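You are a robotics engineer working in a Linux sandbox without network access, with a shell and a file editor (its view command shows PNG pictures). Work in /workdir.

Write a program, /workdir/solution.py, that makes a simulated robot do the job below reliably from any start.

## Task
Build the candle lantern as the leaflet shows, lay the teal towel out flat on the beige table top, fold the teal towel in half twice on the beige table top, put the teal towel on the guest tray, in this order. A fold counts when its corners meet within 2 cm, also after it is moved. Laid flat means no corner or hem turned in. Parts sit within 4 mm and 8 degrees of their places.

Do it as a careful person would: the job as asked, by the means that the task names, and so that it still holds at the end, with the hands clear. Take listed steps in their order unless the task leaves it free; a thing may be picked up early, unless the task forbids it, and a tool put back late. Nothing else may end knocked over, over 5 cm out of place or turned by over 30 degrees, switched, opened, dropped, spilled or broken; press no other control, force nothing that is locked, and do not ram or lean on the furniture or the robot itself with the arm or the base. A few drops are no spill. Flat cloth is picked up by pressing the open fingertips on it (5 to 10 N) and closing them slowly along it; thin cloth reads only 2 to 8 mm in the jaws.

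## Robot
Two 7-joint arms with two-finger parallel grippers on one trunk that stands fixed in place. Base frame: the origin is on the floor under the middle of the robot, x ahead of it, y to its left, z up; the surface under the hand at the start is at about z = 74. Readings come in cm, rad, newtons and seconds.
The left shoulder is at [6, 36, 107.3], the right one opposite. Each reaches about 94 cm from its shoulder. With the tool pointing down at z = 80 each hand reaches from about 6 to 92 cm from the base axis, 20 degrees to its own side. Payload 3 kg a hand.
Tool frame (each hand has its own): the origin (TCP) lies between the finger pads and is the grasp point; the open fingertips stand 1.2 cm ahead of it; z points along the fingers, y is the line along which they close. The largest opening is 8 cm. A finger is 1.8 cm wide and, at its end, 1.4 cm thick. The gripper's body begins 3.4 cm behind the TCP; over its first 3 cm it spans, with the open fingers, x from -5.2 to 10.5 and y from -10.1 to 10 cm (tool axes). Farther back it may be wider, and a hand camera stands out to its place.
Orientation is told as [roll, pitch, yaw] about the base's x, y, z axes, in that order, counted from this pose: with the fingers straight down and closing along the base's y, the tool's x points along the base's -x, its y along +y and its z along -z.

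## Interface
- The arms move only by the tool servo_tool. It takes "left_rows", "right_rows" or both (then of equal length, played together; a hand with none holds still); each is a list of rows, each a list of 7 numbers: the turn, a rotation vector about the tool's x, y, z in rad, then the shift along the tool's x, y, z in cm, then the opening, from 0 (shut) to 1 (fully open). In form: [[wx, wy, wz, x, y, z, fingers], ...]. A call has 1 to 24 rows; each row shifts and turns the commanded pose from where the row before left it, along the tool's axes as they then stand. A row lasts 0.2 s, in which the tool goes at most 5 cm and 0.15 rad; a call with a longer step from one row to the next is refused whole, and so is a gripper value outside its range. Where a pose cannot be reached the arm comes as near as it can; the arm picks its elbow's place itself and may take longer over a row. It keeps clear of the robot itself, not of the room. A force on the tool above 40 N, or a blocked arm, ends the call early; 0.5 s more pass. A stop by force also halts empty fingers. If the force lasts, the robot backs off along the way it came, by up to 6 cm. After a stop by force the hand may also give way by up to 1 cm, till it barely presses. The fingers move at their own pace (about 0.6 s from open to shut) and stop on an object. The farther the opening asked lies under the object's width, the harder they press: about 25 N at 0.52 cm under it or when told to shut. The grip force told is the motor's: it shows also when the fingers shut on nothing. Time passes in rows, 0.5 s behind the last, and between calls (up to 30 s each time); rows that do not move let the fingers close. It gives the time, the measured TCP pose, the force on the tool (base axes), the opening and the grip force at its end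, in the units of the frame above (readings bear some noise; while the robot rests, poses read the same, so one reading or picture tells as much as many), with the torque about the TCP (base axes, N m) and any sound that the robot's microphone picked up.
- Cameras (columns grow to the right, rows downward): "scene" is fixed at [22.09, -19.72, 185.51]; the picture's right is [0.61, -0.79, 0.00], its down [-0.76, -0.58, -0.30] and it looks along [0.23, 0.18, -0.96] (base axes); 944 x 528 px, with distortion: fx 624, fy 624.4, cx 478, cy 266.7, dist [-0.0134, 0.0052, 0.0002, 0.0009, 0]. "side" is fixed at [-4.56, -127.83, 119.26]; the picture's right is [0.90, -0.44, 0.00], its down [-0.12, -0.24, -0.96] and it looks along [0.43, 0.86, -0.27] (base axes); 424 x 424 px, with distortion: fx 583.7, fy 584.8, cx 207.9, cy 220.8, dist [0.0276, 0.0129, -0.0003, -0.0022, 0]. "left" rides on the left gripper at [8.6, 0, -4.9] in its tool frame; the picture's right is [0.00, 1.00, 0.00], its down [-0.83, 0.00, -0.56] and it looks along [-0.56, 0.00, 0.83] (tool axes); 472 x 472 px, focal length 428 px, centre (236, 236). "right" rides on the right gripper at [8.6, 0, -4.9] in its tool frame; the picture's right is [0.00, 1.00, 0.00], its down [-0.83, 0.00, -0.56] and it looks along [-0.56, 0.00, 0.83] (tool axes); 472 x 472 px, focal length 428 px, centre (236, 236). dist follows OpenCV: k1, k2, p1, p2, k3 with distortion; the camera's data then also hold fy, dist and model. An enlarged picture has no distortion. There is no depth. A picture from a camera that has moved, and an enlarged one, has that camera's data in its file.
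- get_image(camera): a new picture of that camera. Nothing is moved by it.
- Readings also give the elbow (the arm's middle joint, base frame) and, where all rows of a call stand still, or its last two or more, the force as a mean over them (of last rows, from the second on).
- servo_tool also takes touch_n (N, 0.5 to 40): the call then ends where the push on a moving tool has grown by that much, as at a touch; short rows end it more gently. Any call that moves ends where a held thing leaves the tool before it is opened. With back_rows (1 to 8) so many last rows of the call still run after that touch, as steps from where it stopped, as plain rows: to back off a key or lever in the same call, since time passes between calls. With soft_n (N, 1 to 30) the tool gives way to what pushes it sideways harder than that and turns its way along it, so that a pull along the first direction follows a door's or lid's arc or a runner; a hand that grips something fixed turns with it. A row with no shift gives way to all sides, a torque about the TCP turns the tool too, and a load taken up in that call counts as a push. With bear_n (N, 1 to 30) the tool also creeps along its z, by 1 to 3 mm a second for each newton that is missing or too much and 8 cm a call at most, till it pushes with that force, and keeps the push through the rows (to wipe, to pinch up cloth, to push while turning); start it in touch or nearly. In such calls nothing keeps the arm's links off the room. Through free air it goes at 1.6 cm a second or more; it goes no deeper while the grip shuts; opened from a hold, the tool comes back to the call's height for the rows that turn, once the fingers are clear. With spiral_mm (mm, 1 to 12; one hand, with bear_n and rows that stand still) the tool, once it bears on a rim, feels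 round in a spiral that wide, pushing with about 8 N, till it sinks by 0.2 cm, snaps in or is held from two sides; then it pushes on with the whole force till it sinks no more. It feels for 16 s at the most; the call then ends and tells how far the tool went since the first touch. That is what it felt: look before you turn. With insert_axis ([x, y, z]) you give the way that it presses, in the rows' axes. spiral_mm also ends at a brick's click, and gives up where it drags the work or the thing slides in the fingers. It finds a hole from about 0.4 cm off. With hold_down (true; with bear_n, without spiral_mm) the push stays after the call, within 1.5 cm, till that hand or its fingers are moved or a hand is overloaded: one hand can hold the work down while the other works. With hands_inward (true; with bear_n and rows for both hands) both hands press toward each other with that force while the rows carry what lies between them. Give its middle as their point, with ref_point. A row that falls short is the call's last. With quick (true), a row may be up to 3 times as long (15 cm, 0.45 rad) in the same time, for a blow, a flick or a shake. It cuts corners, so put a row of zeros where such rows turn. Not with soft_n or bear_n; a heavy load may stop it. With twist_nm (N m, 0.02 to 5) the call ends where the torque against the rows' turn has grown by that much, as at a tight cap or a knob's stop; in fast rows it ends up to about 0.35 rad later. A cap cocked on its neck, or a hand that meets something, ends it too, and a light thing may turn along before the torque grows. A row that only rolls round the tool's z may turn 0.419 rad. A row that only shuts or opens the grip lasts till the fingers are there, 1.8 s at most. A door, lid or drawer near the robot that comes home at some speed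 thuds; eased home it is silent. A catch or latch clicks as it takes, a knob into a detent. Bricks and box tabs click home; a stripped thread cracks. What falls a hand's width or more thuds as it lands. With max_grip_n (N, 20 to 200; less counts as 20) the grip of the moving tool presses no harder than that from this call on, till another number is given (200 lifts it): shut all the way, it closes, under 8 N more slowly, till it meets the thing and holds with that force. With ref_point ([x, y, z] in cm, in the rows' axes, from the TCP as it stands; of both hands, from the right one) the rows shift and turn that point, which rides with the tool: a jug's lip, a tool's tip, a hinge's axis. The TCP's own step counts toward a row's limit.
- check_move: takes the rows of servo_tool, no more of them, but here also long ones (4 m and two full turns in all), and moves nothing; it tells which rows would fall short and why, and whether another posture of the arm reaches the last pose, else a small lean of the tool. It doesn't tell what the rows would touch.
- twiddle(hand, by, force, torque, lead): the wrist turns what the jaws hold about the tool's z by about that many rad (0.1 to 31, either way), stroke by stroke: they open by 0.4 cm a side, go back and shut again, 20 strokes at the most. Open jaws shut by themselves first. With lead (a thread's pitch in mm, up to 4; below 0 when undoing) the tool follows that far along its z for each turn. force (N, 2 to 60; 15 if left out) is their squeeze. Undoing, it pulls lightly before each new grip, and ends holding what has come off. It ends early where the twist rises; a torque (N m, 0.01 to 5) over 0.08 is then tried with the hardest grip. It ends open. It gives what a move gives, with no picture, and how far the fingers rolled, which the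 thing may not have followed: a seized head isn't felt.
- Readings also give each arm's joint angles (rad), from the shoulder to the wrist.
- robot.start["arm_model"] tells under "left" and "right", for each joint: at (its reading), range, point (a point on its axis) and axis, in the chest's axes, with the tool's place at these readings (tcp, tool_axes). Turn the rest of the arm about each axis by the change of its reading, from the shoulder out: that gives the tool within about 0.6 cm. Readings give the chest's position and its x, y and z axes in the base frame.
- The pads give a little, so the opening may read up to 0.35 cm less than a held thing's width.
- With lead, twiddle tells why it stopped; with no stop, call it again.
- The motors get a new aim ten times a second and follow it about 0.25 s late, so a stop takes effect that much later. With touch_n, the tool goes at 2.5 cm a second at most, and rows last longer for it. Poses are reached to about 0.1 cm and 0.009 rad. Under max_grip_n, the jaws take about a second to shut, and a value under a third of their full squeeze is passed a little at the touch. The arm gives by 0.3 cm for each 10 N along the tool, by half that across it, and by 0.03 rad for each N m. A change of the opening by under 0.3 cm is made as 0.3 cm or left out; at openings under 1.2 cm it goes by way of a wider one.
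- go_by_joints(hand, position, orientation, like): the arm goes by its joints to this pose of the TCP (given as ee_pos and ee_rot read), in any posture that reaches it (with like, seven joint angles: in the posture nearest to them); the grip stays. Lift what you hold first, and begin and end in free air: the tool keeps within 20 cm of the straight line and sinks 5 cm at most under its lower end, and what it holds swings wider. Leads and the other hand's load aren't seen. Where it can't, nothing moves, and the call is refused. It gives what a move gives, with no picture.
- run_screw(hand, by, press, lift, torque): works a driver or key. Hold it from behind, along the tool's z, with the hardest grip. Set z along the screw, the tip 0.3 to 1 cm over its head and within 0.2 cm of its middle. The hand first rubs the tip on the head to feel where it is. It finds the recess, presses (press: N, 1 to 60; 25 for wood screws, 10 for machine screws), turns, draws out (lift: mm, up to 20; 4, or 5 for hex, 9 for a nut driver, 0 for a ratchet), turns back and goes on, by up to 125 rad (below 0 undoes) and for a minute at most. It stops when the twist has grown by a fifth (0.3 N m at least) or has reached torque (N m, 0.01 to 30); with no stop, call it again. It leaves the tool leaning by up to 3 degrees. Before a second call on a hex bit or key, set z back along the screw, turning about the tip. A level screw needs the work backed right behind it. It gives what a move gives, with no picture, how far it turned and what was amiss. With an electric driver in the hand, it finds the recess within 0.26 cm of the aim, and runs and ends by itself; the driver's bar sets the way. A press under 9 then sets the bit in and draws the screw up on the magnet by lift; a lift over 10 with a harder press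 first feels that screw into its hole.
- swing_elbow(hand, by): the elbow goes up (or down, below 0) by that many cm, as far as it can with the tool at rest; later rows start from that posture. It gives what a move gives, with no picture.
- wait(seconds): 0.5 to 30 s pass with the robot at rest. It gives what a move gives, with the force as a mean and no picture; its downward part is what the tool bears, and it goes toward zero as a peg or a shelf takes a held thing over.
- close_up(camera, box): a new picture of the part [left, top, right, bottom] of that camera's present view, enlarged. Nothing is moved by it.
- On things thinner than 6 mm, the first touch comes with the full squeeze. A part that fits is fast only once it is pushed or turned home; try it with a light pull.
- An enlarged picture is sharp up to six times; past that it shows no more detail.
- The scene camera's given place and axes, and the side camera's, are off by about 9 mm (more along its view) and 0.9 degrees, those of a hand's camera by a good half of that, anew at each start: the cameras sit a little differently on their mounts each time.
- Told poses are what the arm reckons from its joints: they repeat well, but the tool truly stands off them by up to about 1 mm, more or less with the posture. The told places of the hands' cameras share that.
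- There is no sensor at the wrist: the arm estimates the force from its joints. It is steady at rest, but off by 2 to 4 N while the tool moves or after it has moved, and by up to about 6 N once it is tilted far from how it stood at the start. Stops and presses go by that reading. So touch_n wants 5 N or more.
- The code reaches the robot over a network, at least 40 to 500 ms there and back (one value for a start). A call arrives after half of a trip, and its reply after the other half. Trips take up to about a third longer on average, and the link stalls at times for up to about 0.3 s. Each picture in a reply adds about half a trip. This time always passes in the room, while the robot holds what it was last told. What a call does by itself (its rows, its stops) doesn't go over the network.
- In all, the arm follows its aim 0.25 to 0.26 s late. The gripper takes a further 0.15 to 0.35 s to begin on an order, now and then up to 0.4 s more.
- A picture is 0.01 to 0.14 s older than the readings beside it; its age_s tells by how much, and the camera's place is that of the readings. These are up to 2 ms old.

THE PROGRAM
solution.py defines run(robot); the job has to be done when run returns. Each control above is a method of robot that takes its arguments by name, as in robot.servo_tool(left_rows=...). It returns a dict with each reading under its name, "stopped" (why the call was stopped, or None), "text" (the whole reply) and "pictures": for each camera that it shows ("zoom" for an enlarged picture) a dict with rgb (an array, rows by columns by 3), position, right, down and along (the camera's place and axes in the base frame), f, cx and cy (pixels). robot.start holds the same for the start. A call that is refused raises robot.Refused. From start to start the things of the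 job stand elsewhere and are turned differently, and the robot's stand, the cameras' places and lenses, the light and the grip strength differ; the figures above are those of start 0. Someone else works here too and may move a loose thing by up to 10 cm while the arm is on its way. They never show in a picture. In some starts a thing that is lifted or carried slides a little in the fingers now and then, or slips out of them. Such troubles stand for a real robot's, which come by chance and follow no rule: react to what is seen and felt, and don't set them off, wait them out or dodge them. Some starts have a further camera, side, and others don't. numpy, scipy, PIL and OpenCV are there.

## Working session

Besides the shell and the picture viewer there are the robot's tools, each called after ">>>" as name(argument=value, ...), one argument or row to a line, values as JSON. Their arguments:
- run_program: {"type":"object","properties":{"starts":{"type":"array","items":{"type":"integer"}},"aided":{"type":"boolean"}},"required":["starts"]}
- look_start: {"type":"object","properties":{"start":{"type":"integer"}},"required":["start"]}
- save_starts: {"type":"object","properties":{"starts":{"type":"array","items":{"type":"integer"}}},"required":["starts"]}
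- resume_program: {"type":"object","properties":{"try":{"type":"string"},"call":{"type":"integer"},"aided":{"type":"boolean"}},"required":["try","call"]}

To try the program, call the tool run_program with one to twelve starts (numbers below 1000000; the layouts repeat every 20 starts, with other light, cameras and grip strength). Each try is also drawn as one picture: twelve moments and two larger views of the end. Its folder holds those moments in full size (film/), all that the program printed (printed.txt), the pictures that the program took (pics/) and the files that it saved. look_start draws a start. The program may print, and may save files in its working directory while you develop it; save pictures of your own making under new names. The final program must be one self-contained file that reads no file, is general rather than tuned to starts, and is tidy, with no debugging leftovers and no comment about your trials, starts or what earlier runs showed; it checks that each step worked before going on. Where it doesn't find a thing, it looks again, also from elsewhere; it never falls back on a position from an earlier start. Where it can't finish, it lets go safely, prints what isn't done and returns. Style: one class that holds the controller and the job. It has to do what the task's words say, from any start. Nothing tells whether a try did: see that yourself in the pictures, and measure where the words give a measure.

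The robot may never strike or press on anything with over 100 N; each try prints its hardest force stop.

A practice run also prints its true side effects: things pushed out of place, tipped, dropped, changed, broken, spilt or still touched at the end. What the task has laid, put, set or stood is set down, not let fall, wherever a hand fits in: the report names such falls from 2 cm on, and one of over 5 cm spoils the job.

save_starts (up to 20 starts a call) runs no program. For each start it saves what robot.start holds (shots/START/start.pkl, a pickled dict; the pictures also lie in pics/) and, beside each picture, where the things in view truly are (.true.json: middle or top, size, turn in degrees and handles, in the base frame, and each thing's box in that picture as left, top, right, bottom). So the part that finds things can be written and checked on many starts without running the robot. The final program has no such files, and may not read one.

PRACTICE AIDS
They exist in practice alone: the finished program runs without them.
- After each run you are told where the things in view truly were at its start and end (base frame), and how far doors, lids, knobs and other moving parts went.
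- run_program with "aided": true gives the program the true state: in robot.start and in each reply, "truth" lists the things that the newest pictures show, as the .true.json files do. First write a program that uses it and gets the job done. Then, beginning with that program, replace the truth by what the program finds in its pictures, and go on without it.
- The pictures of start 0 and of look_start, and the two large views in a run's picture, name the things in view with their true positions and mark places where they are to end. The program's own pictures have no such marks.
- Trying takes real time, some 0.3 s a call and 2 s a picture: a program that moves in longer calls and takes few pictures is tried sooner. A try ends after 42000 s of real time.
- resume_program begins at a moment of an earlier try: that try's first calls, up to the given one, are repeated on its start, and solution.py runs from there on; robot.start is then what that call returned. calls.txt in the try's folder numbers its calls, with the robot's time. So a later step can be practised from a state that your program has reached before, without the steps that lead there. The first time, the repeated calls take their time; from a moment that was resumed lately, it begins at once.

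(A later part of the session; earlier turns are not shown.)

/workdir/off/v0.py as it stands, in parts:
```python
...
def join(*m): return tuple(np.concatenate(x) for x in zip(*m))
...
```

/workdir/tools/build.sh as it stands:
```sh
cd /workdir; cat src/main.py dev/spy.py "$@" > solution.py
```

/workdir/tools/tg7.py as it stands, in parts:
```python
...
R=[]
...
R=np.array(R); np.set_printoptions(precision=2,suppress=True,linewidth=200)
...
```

```bash
cd /workdir; cat dev/spy.py; cat dev/b6.py; cat tools/tg5.py; cat tools/tg7.py; cat tools/go.sh
```

```text
# ---------------- development logging ----------------
import sys as _sys, pickle as _pickle, traceback as _tb, time as _time
_CAP=620
def _f(x,n=2):
    if isinstance(x,(float,np.floating)): return f'{x:.{n}f}'
    if isinstance(x,np.ndarray): return '['+' '.join(_f(float(v),n) for v in x.ravel())+']' if x.size<=8 else '#'
    if isinstance(x,Record):
        if hasattr(x,'picture'): return f'v{x.n}'
        if hasattr(x,'area'): return f'towel(area {x.area:.0f} {x.box.length:.1f}x{x.box.width:.1f} at {_f(x.box.middle,1)} ax {_f(x.box.axis)} {"" if x.whole else "CUT "}tips '+' '.join(f'{_f(t.point,0)}{t.angle:.0f}' for t in x.tips[:7])+')'
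        return '('+' '.join(f'{k}={_f(v,n)}' for k,v in vars(x).items() if k not in('axes','grips','tips','view'))+')'
    if isinstance(x,dict): return '{'+' '.join(f'{str(k)[:3]}:{_f(v,n)}' for k,v in x.items())+'}'
    if isinstance(x,(list,tuple)): return '('+' '.join(_f(v,n) for v in x[:8])+')'
    return str(x)
class _Spy:
    def __init__(s,r):
        s.r=r; s.start=r.start; s.Refused=r.Refused; s.truth={}; s.n=0; s.calls=0; s.take(r.start); s.stack=[]; s.job=None; s.arm=open('arm.txt','w')
    def take(s,x):
        for t in x.get('truth') or []: s.truth[t['name']+('_top' if 'top' in t else '')]=t
    def __getattr__(s,name):
        def call(**k):
            if s.job.state['t']>_CAP: raise TimeoutError('cap')
            s.calls+=1; x=getattr(s.r,name)(**k); s.take(x)
            if 'left_elbow' in x: print(s.calls,x['t'],s.stack[-1:],*[x[h+q] for h in HANDS for q in('_ee_pos','_elbow','_wrist_force','_finger_gap')],x['left_joint angles'],file=s.arm,flush=True)
            if name=='get_image':
                s.n+=1; p=dict(x['pictures'][k['camera']]); tag=s.stack[-2] if len(s.stack)>1 else 'x'
                _pickle.dump((p,x.get('truth'),{**{a:b for a,b in s.job.state.items() if a not in('pictures','truth','arm_model')},'hand':k['camera'],'mount':dict(s.job.mount),'wood':dict(s.job.wood)}),open(f'p{s.n:03d}_{tag}_{k["camera"][0]}.pkl','wb'))
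            elif x.get('stopped') and 'as was asked' not in x['stopped']: print(f'   !! #{s.calls} {x["stopped"][:110]}')
            return x
        return call
def _tw(spy):
    t=spy.truth.get('teal towel',{}); K=np.array(t.get('own_corners') or [])
    if not len(K): return ''
    return ' '.join(_f(k-[0,0,74],1) for k in K)+f" open {t.get('lies_open')}"
def _wrap(name,truth=None,pose=False):
    fn=getattr(Job,name)
    def w(self,*a,**k):
        spy=self.robot; spy.stack.append(name); out='?'
        try:
            r=fn(self,*a,**k); out=_f(r); 
            if name=='look': r.n=spy.n
            return r
        except RuntimeError as e: out='RAISED '+str(e)[:60]; raise
        finally:
            spy.stack.pop()
            if name!='look':
                st=self.state; ex=truth(self,spy,*a) if truth else ''
                if pose: ex+=' | '+' '.join(f"{h[0].upper()}{_f(np.array(st[h+'_ee_pos']),1)} g{st[h+'_finger_gap']} f{_f(np.array(st[h+'_wrist_force']),0)}" for h in HANDS if self.at(h)[2]<110 or self.held[h])
                print(f"{st['t']:.0f}s #{spy.calls} {' '*len(spy.stack)}{name} {' '.join(_f(x,1) for x in a if isinstance(x,(str,float)) or hasattr(x,'picture'))} -> {out} {ex}",flush=True)
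    setattr(Job,name,w)
_N={'cup':'brass candle cup','candle':'votive candle','chimney':'amber glass chimney'}
def _tp(spy,n):
    t=spy.truth.get(_N.get(n,n)); return f"T{t['centre']} tilt {t.get('tilt')} yaw {t.get('yaw')}" if t else ''
_fl=Job.look
def _look(self,hand):
    spy=self.robot; spy.stack.append('look'); v=_fl(self,hand); spy.stack.pop(); v.n=spy.n; return v
Job.look=_look
_wrap('find_tray',lambda j,s:_f(j.tray)+_tp(s,'guest tray'))
_wrap('find_edges',lambda j,s,v:f"near {j.near:.1f} wall {j.wall:.1f} T{s.truth.get('beige table top_top',{}).get('top')}")
_wrap('find_leaflet',lambda j,s,*v:_f(j.leaflet)+_tp(s,'leaflet'))
_wrap('find_parts',lambda j,s,n,v:' '.join(_tp(s,k).split(' tilt')[0] for k in n))
_wrap('calibrate',lambda j,s,h,*a:_f(j.mount[h],3))
_wrap('foot_offset'); _wrap('sight_ring'); _wrap('search'); _wrap('free_spot'); _wrap('part_views'); _wrap('survey')
_wrap('pick',lambda j,s,h,n:_tp(s,n),True); _wrap('set_down',None,True); _wrap('insert',lambda j,s,n,b:_tp(s,n)+_tp(s,'guest tray'),True)
_wrap('look_at_towel',lambda j,s,*a:f'v{s.n} T '+_tw(s)); _wrap('pinch',lambda j,s,*a:_tw(s),True); _wrap('take_tip'); _wrap('stretch',None,True); _wrap('spread',lambda j,s,*a:_tw(s),True); _wrap('turn_out',lambda j,s,*a:_tw(s),True); _wrap('release',lambda j,s,*a:_tw(s),True); _wrap('raise_elbow',lambda j,s:str(j.state['left_elbow']))
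for _n in('trail','long_edge','lies_flat','spread_by_diagonal','spread_by_edge','first_fold','second_fold','put_on_tray','let_go','seated'): _wrap(_n)
_fg=Job.fingers
def _fingers(self,hands,op,**o):
    p=self.at('right').copy(); r=_fg(self,hands,op,**o)
    if 'spiral_mm' in o: print('   SPIRAL from',_f(p),'by',_f(self.at('right')-p))
    return r
Job.fingers=_fingers
_mv=Job.move
def _move(self,paths,*a,**o):
    r=_mv(self,paths,*a,**o)
    for h,p in paths.items():
        g=[w[0] for w in p if len(w) and w[0] is not None]
        if g and 'touch_n' not in o and np.linalg.norm(g[-1]-self.at(h))>1: print('   SHORT',h,self.robot.stack[-1:],_f(g[-1],1),_f(self.at(h),1),self.state[h+'_joint angles'])
    if self.state['left_elbow'][1]>(self.wall or 60)-9: print('   ELBOW',self.state['left_elbow'])
    return r
Job.move=_move
_LAY={61.33:0,64.05:1,62.8:2,56.39:3,51.23:4,55.45:5,56.58:6,61.77:7,47.97:8,50.57:9,60.44:10,56.5:11,63.5:12,52.71:13,64.25:14,55.01:15,53.52:16,52.31:17,56.28:18,60.8:19}
def _layout(j): return _LAY.get(j.robot.start['left_ee_pos'][0],-1)
def _job(j): j.run()
def run(robot):
    out=_sys.stdout; _sys.stdout=open('log.txt','w'); spy=_Spy(robot); j=spy.job=Job(spy); t0=_time.time()
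    try: _job(j)
    except Exception: _tb.print_exc(file=_sys.stdout)
    print('END',j.state['t'],'real',int(_time.time()-t0)); _sys.stdout.close(); _sys.stdout=out
import os, json
_CAP=2200; _REAL=9000; _T0=_time.time()
_O=[0,1,2,3]
_pl=Job.play
def _play(j,*a,**k):
    if _time.time()-_T0>_REAL: raise TimeoutError('real cap')
    return _pl(j,*a,**k)
Job.play=_play
def _K(j): return np.array(j.robot.truth.get('teal towel',{}).get('own_corners',np.zeros((4,3))))-[0,0,74]
def _L(j): return _K(j)[_O]
def _rec(j,tag,**k): print('DATA',json.dumps(dict(tag=tag,t=j.state['t'],v=j.robot.n,K=_K(j).round(2).tolist(),O=[int(o) for o in _O],top=round(j.robot.truth.get('teal towel',{}).get('top_z',74)-74,2),**k)),flush=True)
for _n in('square_up','fallen_spots'): _wrap(_n)
_wrap('fit_fallen',lambda j,s,v,n,*a:_tp(s,n)); _wrap('stand_up',lambda j,s,n,*a:_tp(s,n),True); _wrap('grasp',lambda j,s,h,n,*a:_tp(s,n)+str(j.state[h+'_ee_rot'])+str(j.state[h+'_joint angles']),True)
def _after(name,fn):
    old=getattr(Job,name)
    def w(j,*a,**k): return fn(j,old,*a,**k)
    setattr(Job,name,w)
def _ff(j,old,towel):
    K=_K(j); o=np.argsort(K[:,1]); b=sorted(o[:2],key=lambda i:K[i,0]); t=sorted(o[2:],key=lambda i:K[i,0]); _O[:]=[b[0],t[0],t[1],b[1]]
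    _rec(j,'flat',psi=-.035,near=.38,far=.33)
    try: return old(j,towel)
    finally: _rec(j,'half')
_after('first_fold',_ff)
def _ch(j,old,hands,*a):
    if j.robot.stack[-1:]==['first_fold']: _rec(j,'hang')
    return old(j,hands,*a)
_after('check_hold',_ch)
_B=[0,0]
def _pi(j,old,*a,**k):
    r=old(j,*a,**k); _B[:]=_L(j),j.gap('right'); return r
_after('pinch',_pi)
def _tg(j,old,c,ways,floor):
    A=_L(j); old(j,c,ways,floor)
    _rec(j,'tug',skim=0,g=_B[1],floor=floor,u=ways[0].round(3).tolist(),lag=c.lag.round(2).tolist(),A=A.round(2).tolist(),B=_B[0].round(2).tolist())
_after('tug',_tg)
def _lc(j,old,tip,ways,floor):
    c=old(j,tip,ways,floor); _rec(j,'meas',floor=floor,u=ways[0].round(3).tolist(),tip=tip.round(2).tolist(),outer=c.outer.round(2).tolist(),top4=c.top.round(2).tolist(),spread=round(c.spread,2)); return c
_after('look_at_corners',_lc)
def _job(j):
    j.run(); _rec(j,'done')
import sys,glob,json,numpy as np
def D(L): L=np.array(L)[:,:2]; return max(np.linalg.norm(a-b) for a in L for b in L)
def g(v): return ' '.join(f'{x:.1f}' for x in np.ravel(v))
for run in sys.argv[1:]:
  for d in sorted(glob.glob(f'runs/{run}_start*')):
    tug=''
    for l in open(d+'/log.txt'):
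        if l.startswith('Setback'): print('   ',l.strip()[:90])
        if not l.startswith('DATA'): continue
        r=json.loads(l[5:]); L=np.array(r['K'])[r['O']]; tag=r['tag']
        if tag=='flat': print(d[-3:],f"t{r['t']:.0f}",' '.join(f'{k}{r[k]}' for k in('end','extra','drift') if k in r),end=''); continue
        if tag=='half':
            u=(L[3]-L[0])[:2]; u/=np.linalg.norm(u); M=np.c_[u,[-u[1],u[0]]]
            print(' n',g((L[1]-L[0])[:2]@M),'f',g((L[2]-L[3])[:2]@M)); continue
        if 'u' in r: u=np.array(r['u']); M=np.c_[u,[-u[1],u[0]]]
        f=lambda L:' | '.join(g(q) for q in (np.array(L)[1:,:2]-np.array(L)[0,:2])@M)+f' z{np.array(L)[3,2]:.1f} D{D(L):.1f}'
        if tag=='meas': print(f"  {'T' if r['floor'] else ' '} v{r['v']}",f(L),f"s{r['spread']:.1f}",tug); tug=''
        if tag=='tug': tug=f"<- k{r['skim']:.1f} "+' '.join(f'{k[:2]}{r[k]}' for k in('slant','m','drop','pull','press','lift') if k in r)+f" g{r['g']} zl{np.array(r['B'])[3,2]:.1f} L1 {g((L[0]-r['A'][0])[:2]@M)}"
        if tag=='pat': tug=f"<- PAT {r['kind']} h{r['h']} zB{np.array(r['B'])[3,2]:.1f} f{r['f'][2]} room{r['room']} L1 {g((L[0]-r['A'][0])[:2]@M)}"
        if tag=='done': print('    DONE',r['t'])
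import sys,glob,json,numpy as np
R=[]
for run in sys.argv[1:]:
  for d in sorted(glob.glob(f'runs/{run}_start*')):
    for l in open(d+'/log.txt'):
        if not l.startswith('DATA'): continue
        r=json.loads(l[5:])
        if r['tag']!='tug' or not 0.15<r['g']<0.48: continue
        L=np.array(r['K'])[r['O']]; A=np.array(r['A']); u=np.array(r['u']); W=np.array([u,[u[1],-u[0]]])
        a=(A[1:,:2]-A[0,:2])@W.T; b=(L[1:,:2]-L[0,:2])@W.T; lag=np.array(r['lag'])
        pull=np.array(r['pl']) if 'pl' in r else np.clip((0.1,0.8)-lag,-2.1,(0,1))
        R.append([*pull,*(b-a)[2],*(b-a)[1],*(b-a)[0],*(a[2]-a[1]),*(b[2]-b[1]),A[3,2]-A[2,2],L[3,2]-L[2,2],r['floor']])
R=np.array(R); np.set_printoptions(precision=2,suppress=True,linewidth=200)
print(len(R),'pull, dL4, dL3, dL2, L43 before, after, dz before, after, floor'); print(R.mean(0)); print(R.std(0))
X=np.c_[np.ones(len(R)),R[:,0],R[:,1]]
for k,n in((2,'dL4_1'),(3,'dL4_2'),(4,'dL3_1'),(5,'dL3_2'),(10,'L43 after')):
    c=np.linalg.lstsq(X,R[:,k],rcond=None)[0]; print(n,c,(R[:,k]-X@c).std().round(2))
X=np.c_[np.ones(len(R)),R[:,8],R[:,13]]; c=np.linalg.lstsq(X,R[:,10],rcond=None)[0]; print('after ~ before, dz',c,(R[:,10]-X@c).std())
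# go.sh "layout stage" files... : mock, then build with a fresh stamp
cd /workdir; M=$1; shift
echo "_STAMP=$(date +%s)" > dev/stamp.py; sh tools/build.sh dev/stamp.py "$@" && python3 tools/mock.py $M; grep -A12 Traceback /tmp/mock/log.txt; tail -2 /tmp/mock/log.txt | cut -c1-160
echo "_STAMP=1$(date +%s)" > dev/stamp.py; sh tools/build.sh dev/stamp.py "$@"
```

```bash
cd /workdir; cat > tools/tg8.py <<'EOF'
import sys,glob,json,numpy as np
def D(L): L=np.array(L)[:,:2]; return max(np.linalg.norm(a-b) for a in L for b in L)
def D3(L): L=np.array(L); return max(np.linalg.norm(a-b) for a in L for b in L)
np.set_printoptions(precision=2,suppress=True,linewidth=200)
P={}; T={}
for run in sys.argv[1:]:
  for d in sorted(glob.glob(f'runs/{run}_start*')):
    fin=[]; n=0; sp=0; seq=''
    for l in open(d+'/log.txt'):
        if l.startswith('Setback'): fin.append('['+l.strip()[9:40]+']')
        if not l.startswith('DATA'): continue
        r=json.loads(l[5:]); L=np.array(r['K'])[r['O']]; tag=r['tag']
        if tag=='flat': seq=''
        if tag=='meas': sp=r['spread']
        if tag in('pat','tug'):
            A=np.array(r['A']); u=np.array(r['u']); W=np.array([u,[u[1],-u[0]]])
            a=(A[1:,:2]-A[0,:2])@W.T; b=(L[1:,:2]-L[0,:2])@W.T
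            row=[D(A),D(L),*(b-a)[2],*(b-a)[1],*(b-a)[0],A[3,2]-A[2,2],L[3,2]-L[2,2],*((L[0]-A[0])[:2]@W.T)]
            if tag=='pat': P.setdefault(r['kind'],[]).append(row); seq+=r['kind']
            else:
                seq+='t' if r['floor'] else '_'
                if 0.15<r['g']<0.48: T.setdefault((r['skim'],r.get('lift')),[]).append(row)
        if tag=='done': fin.append(f"{D(L):.2f}/{D3(L):.1f}(s{sp} {seq})")
    print(d[-3:],' '.join(fin))
print('Dbefore Dafter dL4 dL3 dL2 dzb dza dL1')
for k in sorted(P): R=np.array(P[k]); print(k,len(R),R.mean(0),'\n   sd',R.std(0))
for k in sorted(T): R=np.array(T[k]); print(k,len(R),R.mean(0),'\n   sd',R.std(0))
EOF
python3 tools/tg8.py 048; python3 tools/tg7.py 048; grep -H '!!' runs/048_*/log.txt | cut -c1-170
```

```text
303 [stopped in row 4 (right hand): ] 1.42/3.1(s1.36 C__A_Ct) [the towel slipped out of the fi] 1.96/2.9(s1.21 C_CtCtC) 1.30/2.9(s1.31 _A__A_BAtt)
304 [the towel does not lie within t] 0.81/2.0(s1.42 _BtA) [the towel's hanging end was not] [stopped in row 3 (left hand): t] [the towel does not lie within t] [stopped in row 9 (right hand): ] [the towel's hanging end was not] [the towel's hanging end was not]
305 [the second fold is askew] 1.43/2.3(s1.5 B_Bt) 1.20/1.7(s1.48 _) [stopped in row 9 (right hand): ]
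311 1.40/3.2(s1.52 C_Bt) 1.46/2.5(s1.24 B__B_ABtA) 1.10/2.9(s1.43 __BAtA)
313 [stopped in row 8 (left hand): t] [the chimney is no longer where ] [stopped in row 13 (right hand):] [the towel slipped out of the fi] [the towel slipped out of the fi] 0.98/2.2(s1.2 C_tA)
315 1.33/2.9(s1.43 A_tC) 1.26/3.1(s1.35 C_CAt) [the towel does not lie within t]
317 [something lies where the chimne] [something lies where the chimne] [something lies where the chimne] [stopped in row 15 (left hand): ] [the chimney is no longer where ] 1.58/2.0(s1.14 B__A_BBtB) 1.33/1.9(s1.35 A_CAtC) 1.39/3.1(s1.4 _B_BtB)
320 [the cup is no longer where it w] 1.79/2.2(s1.07 A__B_tBtA) [the towel lies out of reach] [the towel's hanging end was not] 1.50/3.0(s1.63 __C_Ct) [the towel's hanging end was not] [the first fold is askew]
322 [the chimney is no longer where ] 1.00/3.2(s1.05 _BBtC) [the towel lies out of reach] 1.12/2.1(s1.56 A_BtB) [stopped in row 8 (left hand): t]
326 1.13/1.9(s1.35 _B) [the towel's hanging end was not] [the towel does not lie within t] 0.82/2.0(s1.45 A_B_BCtA) [the towel's hanging end was not]
329 [the towel's corners lie 2.4 cm ] [the towel's hanging end was not] 1.77/2.6(s1.72 B__B___AtBtA) [stopped in row 11 (right hand):] 2.00/2.3(s1.14 C_B_Ct)
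332 [stopped in row 8 (right hand): ] 1.71/3.1(s1.61 A_A_BAtt) 1.00/2.1(s1.08 C_AtC) [the towel's corners lie 2.9 cm ] [the towel's hanging end was not] [stopped in row 3 (right hand): ]
Dbefore Dafter dL4 dL3 dL2 dzb dza dL1
A 31 [ 1.91  1.85 -0.05 -0.08 -0.01 -0.03 -0.02 -0.02  1.01  0.86  0.02  0.  ] 
   sd [0.53 0.56 0.09 0.08 0.09 0.06 0.05 0.05 0.6  0.52 0.06 0.04]
B 35 [ 2.02  1.9  -0.14 -0.13 -0.01 -0.03  0.01 -0.01  1.44  1.23 -0.04 -0.03] 
   sd [0.69 0.65 0.13 0.11 0.07 0.07 0.06 0.06 0.88 0.77 0.1  0.08]
C 36 [ 2.12  2.28 -0.55 -0.3  -0.41 -0.03 -0.22  0.02  0.94  1.17 -2.2  -0.89] 
   sd [0.92 0.94 0.94 0.42 0.72 0.36 0.44 0.16 0.71 0.96 1.13 0.41]
(0, 3.3) 21 [ 2.33  1.98 -0.29 -0.01  0.01  0.08  0.01  0.02  0.9   1.18 -0.56  0.18] 
   sd [0.68 0.59 0.45 0.56 0.12 0.06 0.08 0.05 0.71 0.74 0.31 0.17]
(0, 3.7) 20 [ 2.11  1.7  -0.66  0.01 -0.11  0.1  -0.08  0.07  0.54  0.93 -0.29  0.08] 
   sd [0.58 0.55 0.33 0.51 0.24 0.17 0.09 0.15 0.52 0.71 0.31 0.21]
(0.8, 3.3) 24 [ 2.26  1.84 -0.64  0.02 -0.06  0.03 -0.06  0.01  1.24  1.49 -0.64  0.13] 
   sd [0.58 0.56 0.41 0.28 0.23 0.15 0.09 0.08 0.6  0.64 0.68 0.19]
(0.8, 3.7) 19 [ 2.46  1.77 -1.    0.27  0.01  0.07 -0.08  0.07  1.    1.16 -0.42  0.06] 
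   sd [0.9  0.74 0.33 0.43 0.28 0.11 0.16 0.1  0.63 0.6  0.29 0.2 ]
84 pull, dL4, dL3, dL2, L43 before, after, dz before, after, floor
[-2.15  0.4  -0.64  0.07 -0.04  0.07 -0.05  0.04  2.15  0.38  1.55  0.38  0.93  1.2   0.21]
[0.51 0.5  0.46 0.46 0.23 0.13 0.11 0.11 0.66 0.45 0.62 0.4  0.67 0.7  0.29]
dL4_1 [0.1  0.36 0.11] 0.42
dL4_2 [-0.02  0.06  0.55] 0.37
dL3_1 [-0.2  -0.05  0.15] 0.21
dL3_2 [0.08 0.01 0.  ] 0.13
L43 after [ 0.98 -0.31 -0.26] 0.59
after ~ before, dz [-0.02  0.7   0.07] 0.4065781041562726
runs/048_start303/log.txt:   !! #62 stopped in row 4 (right hand): the held thing left the tool; the commanded pose is now the measured one
runs/048_start303/log.txt:   !! #602 stopped in row 3 (right hand): the held thing left the tool; the commanded pose is now the measured one
runs/048_start303/log.txt:   !! #642 stopped in row 12 (right hand): the held thing left the tool; the commanded pose is now the measured one
runs/048_start303/log.txt:   !! #969 stopped in row 9 (right hand): the held thing left the tool; the commanded pose is now the measured one
runs/048_start304/log.txt:   !! #345 stopped in row 10 (right hand): the held thing left the tool; the commanded pose is now the measured one
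runs/048_start304/log.txt:   !! #422 stopped in row 14 (left hand): the force on the tool passed its limit at 49 N (the readings are from after the
runs/048_start304/log.txt:   !! #567 stopped in row 3 (right hand): the held thing left the tool; the commanded pose is now the measured one
runs/048_start304/log.txt:   !! #613 stopped in row 13 (right hand): the held thing left the tool; the commanded pose is now the measured one
runs/048_start304/log.txt:   !! #622 stopped in row 3 (left hand): the arm was blocked (arm near the robot's body); the commanded pose is now the m
runs/048_start304/log.txt:   !! #798 stopped in row 9 (right hand): the force on the tool passed its limit at 40 N (the readings are from after the
runs/048_start305/log.txt:   !! #319 stopped in row 3 (right hand): the held thing left the tool; the commanded pose is now the measured one
runs/048_start305/log.txt:   !! #466 stopped in row 15 (left hand): the held thing left the tool; the commanded pose is now the measured one
runs/048_start305/log.txt:   !! #739 stopped in row 9 (right hand): the force on the tool passed its limit at 40 N (the readings are from after the
runs/048_start311/log.txt:   !! #316 stopped in row 8 (right hand): the held thing left the tool; the commanded pose is now the measured one
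runs/048_start311/log.txt:   !! #376 stopped in row 3 (right hand): the held thing left the tool; the commanded pose is now the measured one
runs/048_start313/log.txt:   !! #116 stopped in row 8 (left hand): the held thing left the tool; the commanded pose is now the measured one
runs/048_start313/log.txt:   !! #175 stopped in row 2 (right hand): it sank and bears again, or is held from two sides; the commanded pose is now t
runs/048_start313/log.txt:   !! #223 stopped in row 13 (right hand): the held thing left the tool; the commanded pose is now the measured one
runs/048_start315/log.txt:   !! #333 stopped in row 12 (right hand): the held thing left the tool; the commanded pose is now the measured one
runs/048_start315/log.txt:   !! #401 stopped in row 3 (left hand): the held thing left the tool; the commanded pose is now the measured one
runs/048_start315/log.txt:   !! #495 stopped in row 15 (left hand): the held thing left the tool; the commanded pose is now the measured one
runs/048_start315/log.txt:   !! #872 stopped in row 16 (left hand): the held thing left the tool; the commanded pose is now the measured one
runs/048_start317/log.txt:   !! #129 stopped in row 15 (left hand): the force on the tool passed its limit at 40 N (the readings are from after the
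runs/048_start317/log.txt:   !! #192 stopped in row 2 (right hand): it sank and bears again, or is held from two sides; the commanded pose is now t
runs/048_start317/log.txt:   !! #780 stopped in row 3 (right hand): the held thing left the tool; the commanded pose is now the measured one
runs/048_start320/log.txt:   !! #393 stopped in row 3 (right hand): the held thing left the tool; the commanded pose is now the measured one
runs/048_start320/log.txt:   !! #749 stopped in row 3 (left hand): the held thing left the tool; the commanded pose is now the measured one
runs/048_start322/log.txt:   !! #240 stopped in row 15 (right hand): the held thing left the tool; the commanded pose is now the measured one
runs/048_start322/log.txt:   !! #282 stopped in row 3 (right hand): the held thing left the tool; the commanded pose is now the measured one
runs/048_start322/log.txt:   !! #709 stopped in row 16 (left hand): the held thing left the tool; the commanded pose is now the measured one
runs/048_start322/log.txt:   !! #886 stopped in row 8 (left hand): the force on the tool passed its limit at 60 N (the readings are from after the 
runs/048_start326/log.txt:   !! #128 stopped in row 2 (right hand): it sank and bears again, or is held from two sides; the commanded pose is now t
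runs/048_start326/log.txt:   !! #577 stopped in row 12 (right hand): the held thing left the tool; the commanded pose is now the measured one
runs/048_start326/log.txt:   !! #620 stopped in row 16 (right hand): the held thing left the tool; the commanded pose is now the measured one
runs/048_start329/log.txt:   !! #129 stopped in row 2 (right hand): it sank and bears again, or is held from two sides; the commanded pose is now t
runs/048_start329/log.txt:   !! #140 stopped in row 10 (right hand): the held thing left the tool; the commanded pose is now the measured one
runs/048_start329/log.txt:   !! #250 stopped in row 3 (right hand): the held thing left the tool; the commanded pose is now the measured one
runs/048_start329/log.txt:   !! #674 stopped in row 3 (right hand): the held thing left the tool; the commanded pose is now the measured one
runs/048_start329/log.txt:   !! #743 stopped in row 12 (left hand): the held thing left the tool; the commanded pose is now the measured one
runs/048_start329/log.txt:   !! #762 stopped in row 11 (right hand): the held thing left the tool; the commanded pose is now the measured one
runs/048_start332/log.txt:   !! #135 stopped in row 2 (right hand): it sank and bears again, or is held from two sides; the commanded pose is now t
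runs/048_start332/log.txt:   !! #149 stopped in row 8 (right hand): the held thing left the tool; the commanded pose is now the measured one
runs/048_start332/log.txt:   !! #756 stopped in row 9 (right hand): the held thing left the tool; the commanded pose is now the measured one
runs/048_start332/log.txt:   !! #799 stopped in row 3 (right hand): the held thing left the tool; the commanded pose is now the measured one
runs/048_start332/log.txt:   !! #825 stopped in row 13 (right hand): the force on the tool passed its limit at 40 N (the readings are from after th
runs/048_start332/log.txt:   !! #845 stopped in row 3 (right hand): the held thing left the tool; the commanded pose is now the measured one
```

```bash
cd /workdir; cat > tools/ctx.sh <<'EOF'
# ctx.sh run pattern before after
grep -v '^DATA' runs/$1/log.txt | grep -B$3 -A$4 -- "$2" | cut -c1-${5:-230}
EOF
echo 304; sh tools/ctx.sh 048_start304 '#422 st' 5 3; sh tools/ctx.sh 048_start304 '#622 st' 5 3;  sh tools/ctx.sh 048_start304 '#798 st' 5 3; echo 305; sh tools/ctx.sh 048_start305 '#739 st' 5 3; echo 322; sh tools/ctx.sh 048_start322 '#886 st' 5 3; echo 332; sh tools/ctx.sh 048_start332 '#825 st' 5 3
```

```text
304
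930s #413  turn_out 2.4 -> None [25.4 29.0 0.3] [55.0 29.0 0.3] [50.1 -15.4 0.3] [22.5 -13.2 0.3] open 0.96 | L[25.1 26.3 84.6] g2.23 f[2 1 -2] R[25.2 -11.5 84.8] g2.26 f[-1 0 -2]
930s #413 spread_by_edge  -> None 
943s #418 look_at_towel  -> towel(area 1234 44.4x30.5 at [39.4 7.5] ax [0.07 1.00] tips [23 -13]102 [55 28]108 [50 -15]109 [26 28]115) v74 T [25.4 29.0 0.3] [55.0 29.0 0.3] [50.1 -15.4 0.3] [22.5 -13.2 0.3] open 0.96
943s #418 lies_flat  -> False 
943s #418 long_edge  -> (cost=-66.09 turn=0.07 outward=[-1.00 0.07]) 
   !! #422 stopped in row 14 (left hand): the force on the tool passed its limit at 49 N (the readings are from after the
959s #424  pinch 4.4 3.3 -> () [28.7 28.6 2.2] [54.9 29.0 0.3] [50.2 -15.4 0.3] [26.0 -12.6 3.6] open 0.93 | L[29.1 25.8 77.6] g0.43 f[2 0 -4] R[26.2 -11.5 77.5] g0.4 f[-1 -0 -2]
965s #426  stretch  -> 39.76  | L[53.0 27.3 108.0] g0.4 f[1 -3 -2] R[53.0 -12.5 108.1] g0.4 f[-1 2 -1]
972s #429  spread 38.6 27.6 3.6 -> None [28.5 29.4 1.3] [55.1 30.5 0.3] [55.1 -14.4 0.3] [29.1 -13.2 2.5] open 0.94 | L[29.1 26.7 76.5] g0.4 f[3 1 -1] R[29.1 -12.2 76.4] g0.4 f[-1 0 -2]
1436s #615   pinch 6.0 -> () [54.4 29.9 0.3] [44.3 13.0 1.6] [42.8 40.0 3.0] [46.0 39.7 26.7] open 0.2 | L[46.8 38.1 98.7] g0.62 f[0 0 0] R[44.1 13.6 77.2] g0.84 f[-1 -0 -2]
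1436s #615  take_tip right -> -0.00 
1444s #617  stretch 32.7 -> 46.72  | L[53.0 32.7 108.0] g0.59 f[1 -3 -2] R[52.9 -14.0 108.1] g0.81 f[-1 2 -0]
1451s #620  spread 42.7 25.5 5.0 -> None [46.7 -4.2 0.3] [30.8 -12.8 0.9] [50.5 20.5 0.3] [32.1 31.1 4.6] open 0.5 | L[30.5 30.8 76.4] g0.59 f[2 -1 -0] R[30.5 -12.1 76.4] g0.81 f[1 0 1]
1478s #621  release  -> None [46.9 -4.0 0.3] [32.6 -12.4 0.7] [50.5 20.5 0.3] [29.8 33.4 3.5] open 0.55 | L[30.5 30.7 76.6] g4.0 f[2 0 -1] R[30.5 -12.2 76.5] g4.03 f[-1 -0 -2]
   !! #622 stopped in row 3 (left hand): the arm was blocked (arm near the robot's body); the commanded pose is now the m
1479s #622 spread_by_diagonal  -> RAISED stopped in row 3 (left hand): the arm was blocked (arm near  
Setback: stopped in row 3 (left hand): the arm was blocked (arm near the robot's body); the commanded pose is now the measured one
1491s #627 let_go  -> None 
Setback: the towel does not lie within the tray
1893s #790 let_go  -> None 
1899s #794 look_at_towel  -> towel(area 346 24.0x15.9 at [43.6 -28.8] ax [0.99 0.10] tips [54 -20]112 [33 -37]118 [54 -36]131 [33 -23]132) v127 T [52.9 -23.4 0.9] [53.8 -20.5 3.2] [54.2 -19.7 2.2] [53.6 -23.4 1.4] open 0.27
1899s #794 lies_flat  -> False 
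1899s #794 long_edge  -> None 
   !! #798 stopped in row 9 (right hand): the force on the tool passed its limit at 40 N (the readings are from after the
1906s #798   pinch 5.0 -> RAISED stopped in row 9 (right hand): the force on the tool passed  [52.9 -23.4 0.9] [53.8 -20.5 3.2] [54.2 -19.7 2.2] [53.6 -23.4 1.4] open 0.27 | R[35.2 -24.5 77.5] g4.99 f[-2 -0 2]
1906s #798  take_tip right -> RAISED stopped in row 9 (right hand): the force on the tool passed  
1906s #798 spread_by_diagonal  -> RAISED stopped in row 9 (right hand): the force on the tool passed  
305
1926s #731  look_at_towel  -> towel(area 339 23.7x16.4 at [56.0 -38.3] ax [0.99 0.13] tips [44 -34]111 [67 -45]116 [66 -29]118 [47 -47]131) v126 T [65.7 -30.4 0.9] [65.6 -30.6 2.6] [65.7 -29.4 1.9] [66.3 -30.2 1.7] open 0.25
1926s #731 put_on_tray  -> None 
1933s #735 look_at_towel  -> towel(area 334 23.4x16.3 at [56.0 -38.9] ax [0.99 0.13] tips [44 -34]112 [66 -30]119 [67 -45]119 [47 -47]137) v128 T [65.7 -30.4 0.9] [65.6 -30.6 2.6] [65.7 -29.4 1.9] [66.3 -30.2 1.7] open 0.25
1933s #735 lies_flat  -> False 
1933s #735 long_edge  -> None 
   !! #739 stopped in row 9 (right hand): the force on the tool passed its limit at 40 N (the readings are from after the
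1942s #739   pinch 5.0 -> RAISED stopped in row 9 (right hand): the force on the tool passed  [65.7 -30.4 0.9] [65.6 -30.6 2.6] [65.7 -29.4 1.9] [66.3 -30.1 1.7] open 0.25 | R[47.0 -34.4 77.5] g4.96 f[0 1 -0]
1942s #739  take_tip right -> RAISED stopped in row 9 (right hand): the force on the tool passed  
1942s #739 spread_by_diagonal  -> RAISED stopped in row 9 (right hand): the force on the tool passed  
322
2243s #878  turn_out 2.4 -> None [25.3 -17.2 0.3] [52.8 -17.2 0.5] [50.7 23.1 0.3] [24.6 25.9 1.2] open 0.95 | L[25.2 19.2 84.6] g2.26 f[-0 -0 -3] R[25.2 -15.0 84.7] g2.39 f[1 1 -1]
2243s #878 spread_by_edge  -> None 
2255s #883 look_at_towel  -> towel(area 1237 44.1x30.3 at [39.9 4.5] ax [-0.02 1.00] tips [24 26]100 [26 -17]106 [52 -17]114) v147 T [25.3 -17.2 0.3] [52.8 -17.2 0.5] [50.7 23.1 0.3] [24.6 25.9 1.2] open 0.95
2255s #883 lies_flat  -> False 
2255s #883 long_edge  -> (cost=-67.01 turn=-0.03 outward=[-1.00 -0.03]) 
   !! #886 stopped in row 8 (left hand): the force on the tool passed its limit at 60 N (the readings are from after the 
2263s #886  pinch 4.4 3.3 -> RAISED stopped in row 8 (left hand): the force on the tool passed i [25.1 -17.0 0.3] [52.8 -17.2 0.5] [50.7 23.1 0.3] [24.6 25.9 1.3] open 0.96 | L[26.0 23.1 75.7] g4.39 f[-1 1 1] R[26.8 -14.7 75.7] g4
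2263s #886 spread_by_edge  -> RAISED stopped in row 8 (left hand): the force on the tool passed i 
Setback: stopped in row 8 (left hand): the force on the tool passed its limit at 60 N (the readings are from after the stop); the commanded pose is now the measured one
332
1916s #803 look_at_towel  -> towel(area 324 22.8x17.1 at [47.4 -1.3] ax [0.79 0.62] tips [34 -2]103 [61 -1]104 [45 7]114 [51 9]129 [42 -12]144) v131 T [44.6 7.7 0.5] [51.1 8.9 1.3] [52.8 8.4 0.4] [47.9 8.0 1.3] open 0.26
1916s #803 lies_flat  -> False 
1938s #810   pinch 5.0 -> () [43.6 8.8 0.6] [50.3 10.2 1.4] [52.0 9.7 0.5] [47.2 7.6 2.7] open 0.26 | L[46.5 5.0 78.1] g0.59 f[-1 -2 0]
1938s #810  take_tip left -> -1.57 
1964s #820  trail left -> (point=[56.40 -5.80] inward=[-0.37 0.93] angle=104.91) 
   !! #825 stopped in row 13 (right hand): the force on the tool passed its limit at 40 N (the readings are from after th
1992s #827   pinch 6.0 -> () [42.9 4.0 1.8] [55.1 -5.5 3.5] [58.3 13.6 0.3] [52.5 33.2 15.3] open 0.32 | L[50.7 31.4 90.9] g0.36 f[-1 -2 1] R[54.3 -2.5 76.9] g0.5 f[0 0 -2]
1992s #827  take_tip right -> 0.00 
1999s #829  stretch 36.8 -> 50.13  | L[56.9 27.4 108.0] g0.38 f[-0 -6 -1] R[56.9 -22.7 107.9] g0.48 f[1 4 -1]
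```

```bash
cd /workdir; grep -v '^DATA' runs/048_start317/log.txt | sed -n 20,75p | cut -c1-220
```

```text
105s #62 pick right cup -> -0.21 T[45.6, 12.6, 83.1] tilt 0 yaw -158.0 | R[45.6 12.5 84.3] g5.7 f[-0 1 -2]
110s #65  sight_ring right -> ([68.87 -33.42 75.55] v24) 
110s #65  foot_offset v24 cup -> -0.20 
119s #71   sight_ring right -> ([68.88 -33.31 76.80] v25) 
119s #71  seated cup -> True 
119s #71 insert cup -0.2 -> None T[68.9, -33.4, 75.7] tilt 0 yaw -158.0T[55.4, -33.5, 75.1] tilt 0 yaw -90.0 | R[71.3 -33.3 89.8] g8.0 f[0 0 -2]
The cup stands in its seat.
125s #76  sight_ring left -> ([49.71 43.98 79.20] v27) 
132s #80  grasp left candle -> None T[49.9, 44.0, 76.7] tilt 0 yaw 103.0[0.0, -0.002, -0.003][0.047, 0.356, -0.178, 2.548, 0.255, 0.25, -0.37] | L[49.8 44.0 78.2] g3.7 f[-0 -0 0]
134s #81 pick left candle -> 0 T[49.8, 44.0, 84.7] tilt 0 yaw 103.0 | L[49.7 44.0 86.2] g3.7 f[-2 -0 -0]
134s #81 free_spot  -> [45.40 12.50 74.00] 
147s #86 set_down left -> None  | L[45.4 12.4 90.2] g7.98 f[0 -1 -1]
156s #91  sight_ring right -> ([45.48 12.53 79.20] v29) 
162s #95  grasp right candle -> None T[45.5, 12.6, 76.7] tilt 0 yaw 103.0[-0.002, -0.001, 0.003][0.496, 0.731, 0.398, 1.881, -0.464, 0.621, 1.183] | R[45.5 12.6 78.2] g3.7 f[2 2 1]
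162s #96  foot_offset v31 candle -> -0.21 
165s #97 pick right candle -> -0.21 T[45.5, 12.6, 84.7] tilt 0 yaw 103.0 | R[45.5 12.5 86.1] g3.7 f[0 2 -1]
170s #100  sight_ring right -> ([68.90 -33.31 76.80] v32) 
170s #100  foot_offset v32 candle -> -0.26 
179s #106   sight_ring right -> ([68.90 -33.23 80.20] v33) 
179s #106  seated candle -> True 
179s #106 insert candle -0.2 -> None T[69.0, -33.3, 77.7] tilt 0 yaw 102.0T[55.4, -33.5, 75.1] tilt 0 yaw -90.0 | R[71.4 -33.3 93.2] g8.0 f[0 1 -0]
The candle stands in its seat.
186s #112  sight_ring left -> ([73.57 34.14 82.40] v35) 
193s #116  grasp left chimney -> None T[73.6, 34.1, 78.3] tilt 0 yaw 46.0[0.0, -0.004, -0.593][-0.026, 0.744, 0.061, 1.689, -0.061, 0.707, -0.529] | L[73.6 34.1 80.6] g5.12 f[0 0 1]
196s #117 pick left chimney -> 0 T[73.6, 34.1, 83.7] tilt 0 yaw 45.0 | L[73.5 34.1 88.6] g5.05 f[-0 0 -1]
196s #117 free_spot  -> [45.40 12.50 74.00] 
204s #120 set_down left -> RAISED something lies where the chimney was to stand  | L[45.4 12.6 89.1] g5.05 f[1 -0 -1]
Setback: something lies where the chimney was to stand
204s #121  free_spot  -> [39.40 -11.50 74.00] 
212s #124  set_down left -> RAISED something lies where the chimney was to stand  | L[39.5 -11.5 89.1] g5.05 f[0 0 -1]
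Setback: something lies where the chimney was to stand
212s #124  free_spot  -> [39.40 6.50 74.00] 
219s #127  set_down left -> RAISED something lies where the chimney was to stand  | L[39.4 6.5 89.2] g5.05 f[-0 0 -1]
Setback: something lies where the chimney was to stand
219s #127  free_spot  -> [53.40 18.50 74.00] 
   !! #129 stopped in row 15 (left hand): the force on the tool passed its limit at 40 N (the readings are from after the
224s #129  set_down left -> RAISED stopped in row 15 (left hand): the force on the tool passed   | L[53.4 18.3 83.1] g5.05 f[-1 0 2]
Setback: stopped in row 15 (left hand): the force on the tool passed its limit at 40 N (the readings are from after the stop); the commanded pose is now the measured one
224s #129 let_go  -> None 
229s #132 find_tray  -> v37 (middle=[55.10 -33.40] length=34.40 width=21.80 axis=[1.00 -0.00])T[55.4, -33.5, 75.1] tilt 0 yaw -90.0
237s #139  find_parts  -> {} T[55.2, 25.3, 76.6]
237s #139  fallen_spots chimney -> ([55.00 25.60] [52.80 20.00] [58.00 30.80]) 
239s #141   fit_fallen v41 chimney -> (middle=[55.15 25.35 76.60] tops=([0.20 0.98 0.00] [-0.20 -0.98 -0.00]) score=0.72) T[55.2, 25.3, 76.6] tilt 90 yaw 168.0
249s #145   grasp left chimney -> None T[55.2, 25.3, 76.6] tilt 90 yaw 154.0[0.003, 0.847, 1.369][-0.087, 0.621, 0.026, 2.112, 1.004, 1.002, 0.48] | L[55.7 28.1 76.7] g5.19 f[-1 0 -1]
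252s #146   free_spot  -> [55.40 18.60 74.00] 
264s #151   set_down left -> None  | L[55.4 18.5 93.0] g8.0 f[1 1 0]
272s #153  stand_up chimney -> True T[56.9, 22.8, 78.2] tilt 0 yaw 72.0 | 
272s #153 search chimney -> None 
276s #155  sight_ring right -> (None v42) 
276s #155 pick right chimney -> RAISED the chimney is no longer where it was T[56.9, 22.8, 78.2] tilt 0 yaw 72.0 | R[57.9 18.6 95.4] g8.0 f[-1 -1 -0]
Setback: the chimney is no longer where it was
280s #156 let_go  -> None 
282s #158 find_tray  -> v43 (middle=[55.00 -33.30] length=34.60 width=22.00 axis=[1.00 -0.00])T[55.4, -33.5, 75.1] tilt 0 yaw -90.0
290s #165  find_parts  -> {chi:[56.50 22.30 74.00]} T[56.9, 22.8, 78.2]
290s #165 search chimney -> None 
292s #167  sight_ring left -> ([56.82 22.83 82.40] v47) 
```

```bash
cd /workdir; awk '$1>=883 && $1<=888' runs/048_start322/arm.txt | cut -c1-330; echo; awk '$1>=418 && $1<=424' runs/048_start304/arm.txt | cut -c1-330; echo; grep -n "40 N\|passed its limit" runs/047_start311/log.txt | cut -c1-150; sh tools/ctx.sh 047_start311 'passed its limit' 3 2
```

```text
884 2259.2 ['spread_by_edge'] [26.71, 23.61, 89.07] [-1.19, 35.59, 139.21] [0.9, 0.7, -2.2] 5.0 [27.66, -14.59, 89.0] [-13.91, -23.1, 129.8] [0.6, 1.2, -0.2] 5.0 [0.394, -0.436, 0.393, 3.012, -0.211, 0.867, -0.658]
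885 2261.0 ['pinch'] [25.94, 23.14, 78.37] [15.69, 30.81, 138.0] [1.1, -0.2, -1.2] 4.4 [26.7, -14.77, 78.33] [-7.51, -15.61, 129.01] [-0.1, 1.1, 0.9] 4.4 [0.129, 0.098, 0.496, 2.946, -0.899, 0.546, -0.021]
886 2263.4 ['pinch'] [25.96, 23.06, 75.68] [20.29, 30.18, 136.08] [-0.9, 0.6, 1.4] 4.39 [26.78, -14.72, 75.69] [-7.4, -13.2, 126.4] [0.6, -0.1, -0.3] 4.4 [0.161, 0.248, 0.424, 2.882, -1.114, 0.56, 0.162]
887 2264.8 ['let_go'] [25.9, 23.12, 75.69] [20.29, 30.18, 136.08] [-0.8, 0.1, -1.6] 7.4 [26.76, -14.71, 75.7] [-7.4, -13.2, 126.4] [0.5, -0.3, 0.0] 4.4 [0.161, 0.248, 0.422, 2.883, -1.121, 0.559, 0.168]
888 2267.8 ['let_go'] [54.06, 27.14, 91.91] [17.5, 32.1, 137.59] [-0.3, 0.0, -1.1] 7.4 [26.76, -14.73, 75.71] [-7.4, -13.2, 126.4] [0.5, 1.4, -0.1] 4.4 [0.377, 0.126, -0.079, 2.34, -0.581, 0.869, -0.806]

419 948.1 ['spread_by_edge'] [27.93, 26.31, 89.16] [3.59, 43.9, 138.89] [2.4, 1.5, -2.2] 4.96 [25.36, -11.15, 88.94] [-2.31, -32.8, 138.7] [-1.7, 0.0, 0.3] 4.99 [0.925, -0.48, -0.358, 3.033, -0.682, 0.949, -0.503]
420 950.5 ['pinch'] [27.06, 25.95, 78.29] [13.98, 28.91, 138.19] [1.8, -0.6, -0.7] 4.34 [24.27, -11.37, 78.48] [18.51, -29.31, 136.68] [-1.7, -1.1, -0.2] 4.4 [1.237, 0.093, -0.684, 2.986, -0.977, 0.445, -0.119]
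421 952.8 ['pinch'] [27.01, 25.86, 75.72] [15.6, 24.09, 136.11] [2.7, 0.1, 0.7] 4.37 [24.34, -11.32, 75.77] [22.4, -28.09, 134.41] [-1.9, -0.2, -0.8] 4.4 [1.229, 0.262, -0.66, 2.948, -1.011, 0.304, -0.047]
422 956.8 ['pinch'] [29.01, 25.78, 75.74] [16.2, 24.0, 135.92] [0.5, 0.0, 4.4] 0.43 [26.16, -11.46, 75.53] [23.0, -28.4, 134.1] [-2.1, -0.4, 1.9] 0.43 [1.187, 0.276, -0.651, 2.911, -0.984, 0.304, -0.103]
423 957.9 ['pinch'] [29.0, 25.77, 75.74] [16.2, 24.0, 135.92] [0.3, 0.2, 3.4] 0.43 [26.14, -11.46, 75.55] [23.0, -28.4, 134.1] [-1.3, -0.1, 1.0] 0.43 [1.187, 0.276, -0.651, 2.913, -0.984, 0.302, -0.103]
424 959.2 ['pinch'] [29.07, 25.81, 77.59] [15.09, 27.2, 137.42] [2.5, 0.4, -3.5] 0.43 [26.17, -11.5, 77.46] [20.71, -29.31, 135.7] [-0.8, -0.2, -1.8] 0.4 [1.182, 0.164, -0.661, 2.939, -0.97, 0.393, -0.15]
grep: runs/047_start311/log.txt: No such file or directory
grep: runs/047_start311/log.txt: No such file or directory
```

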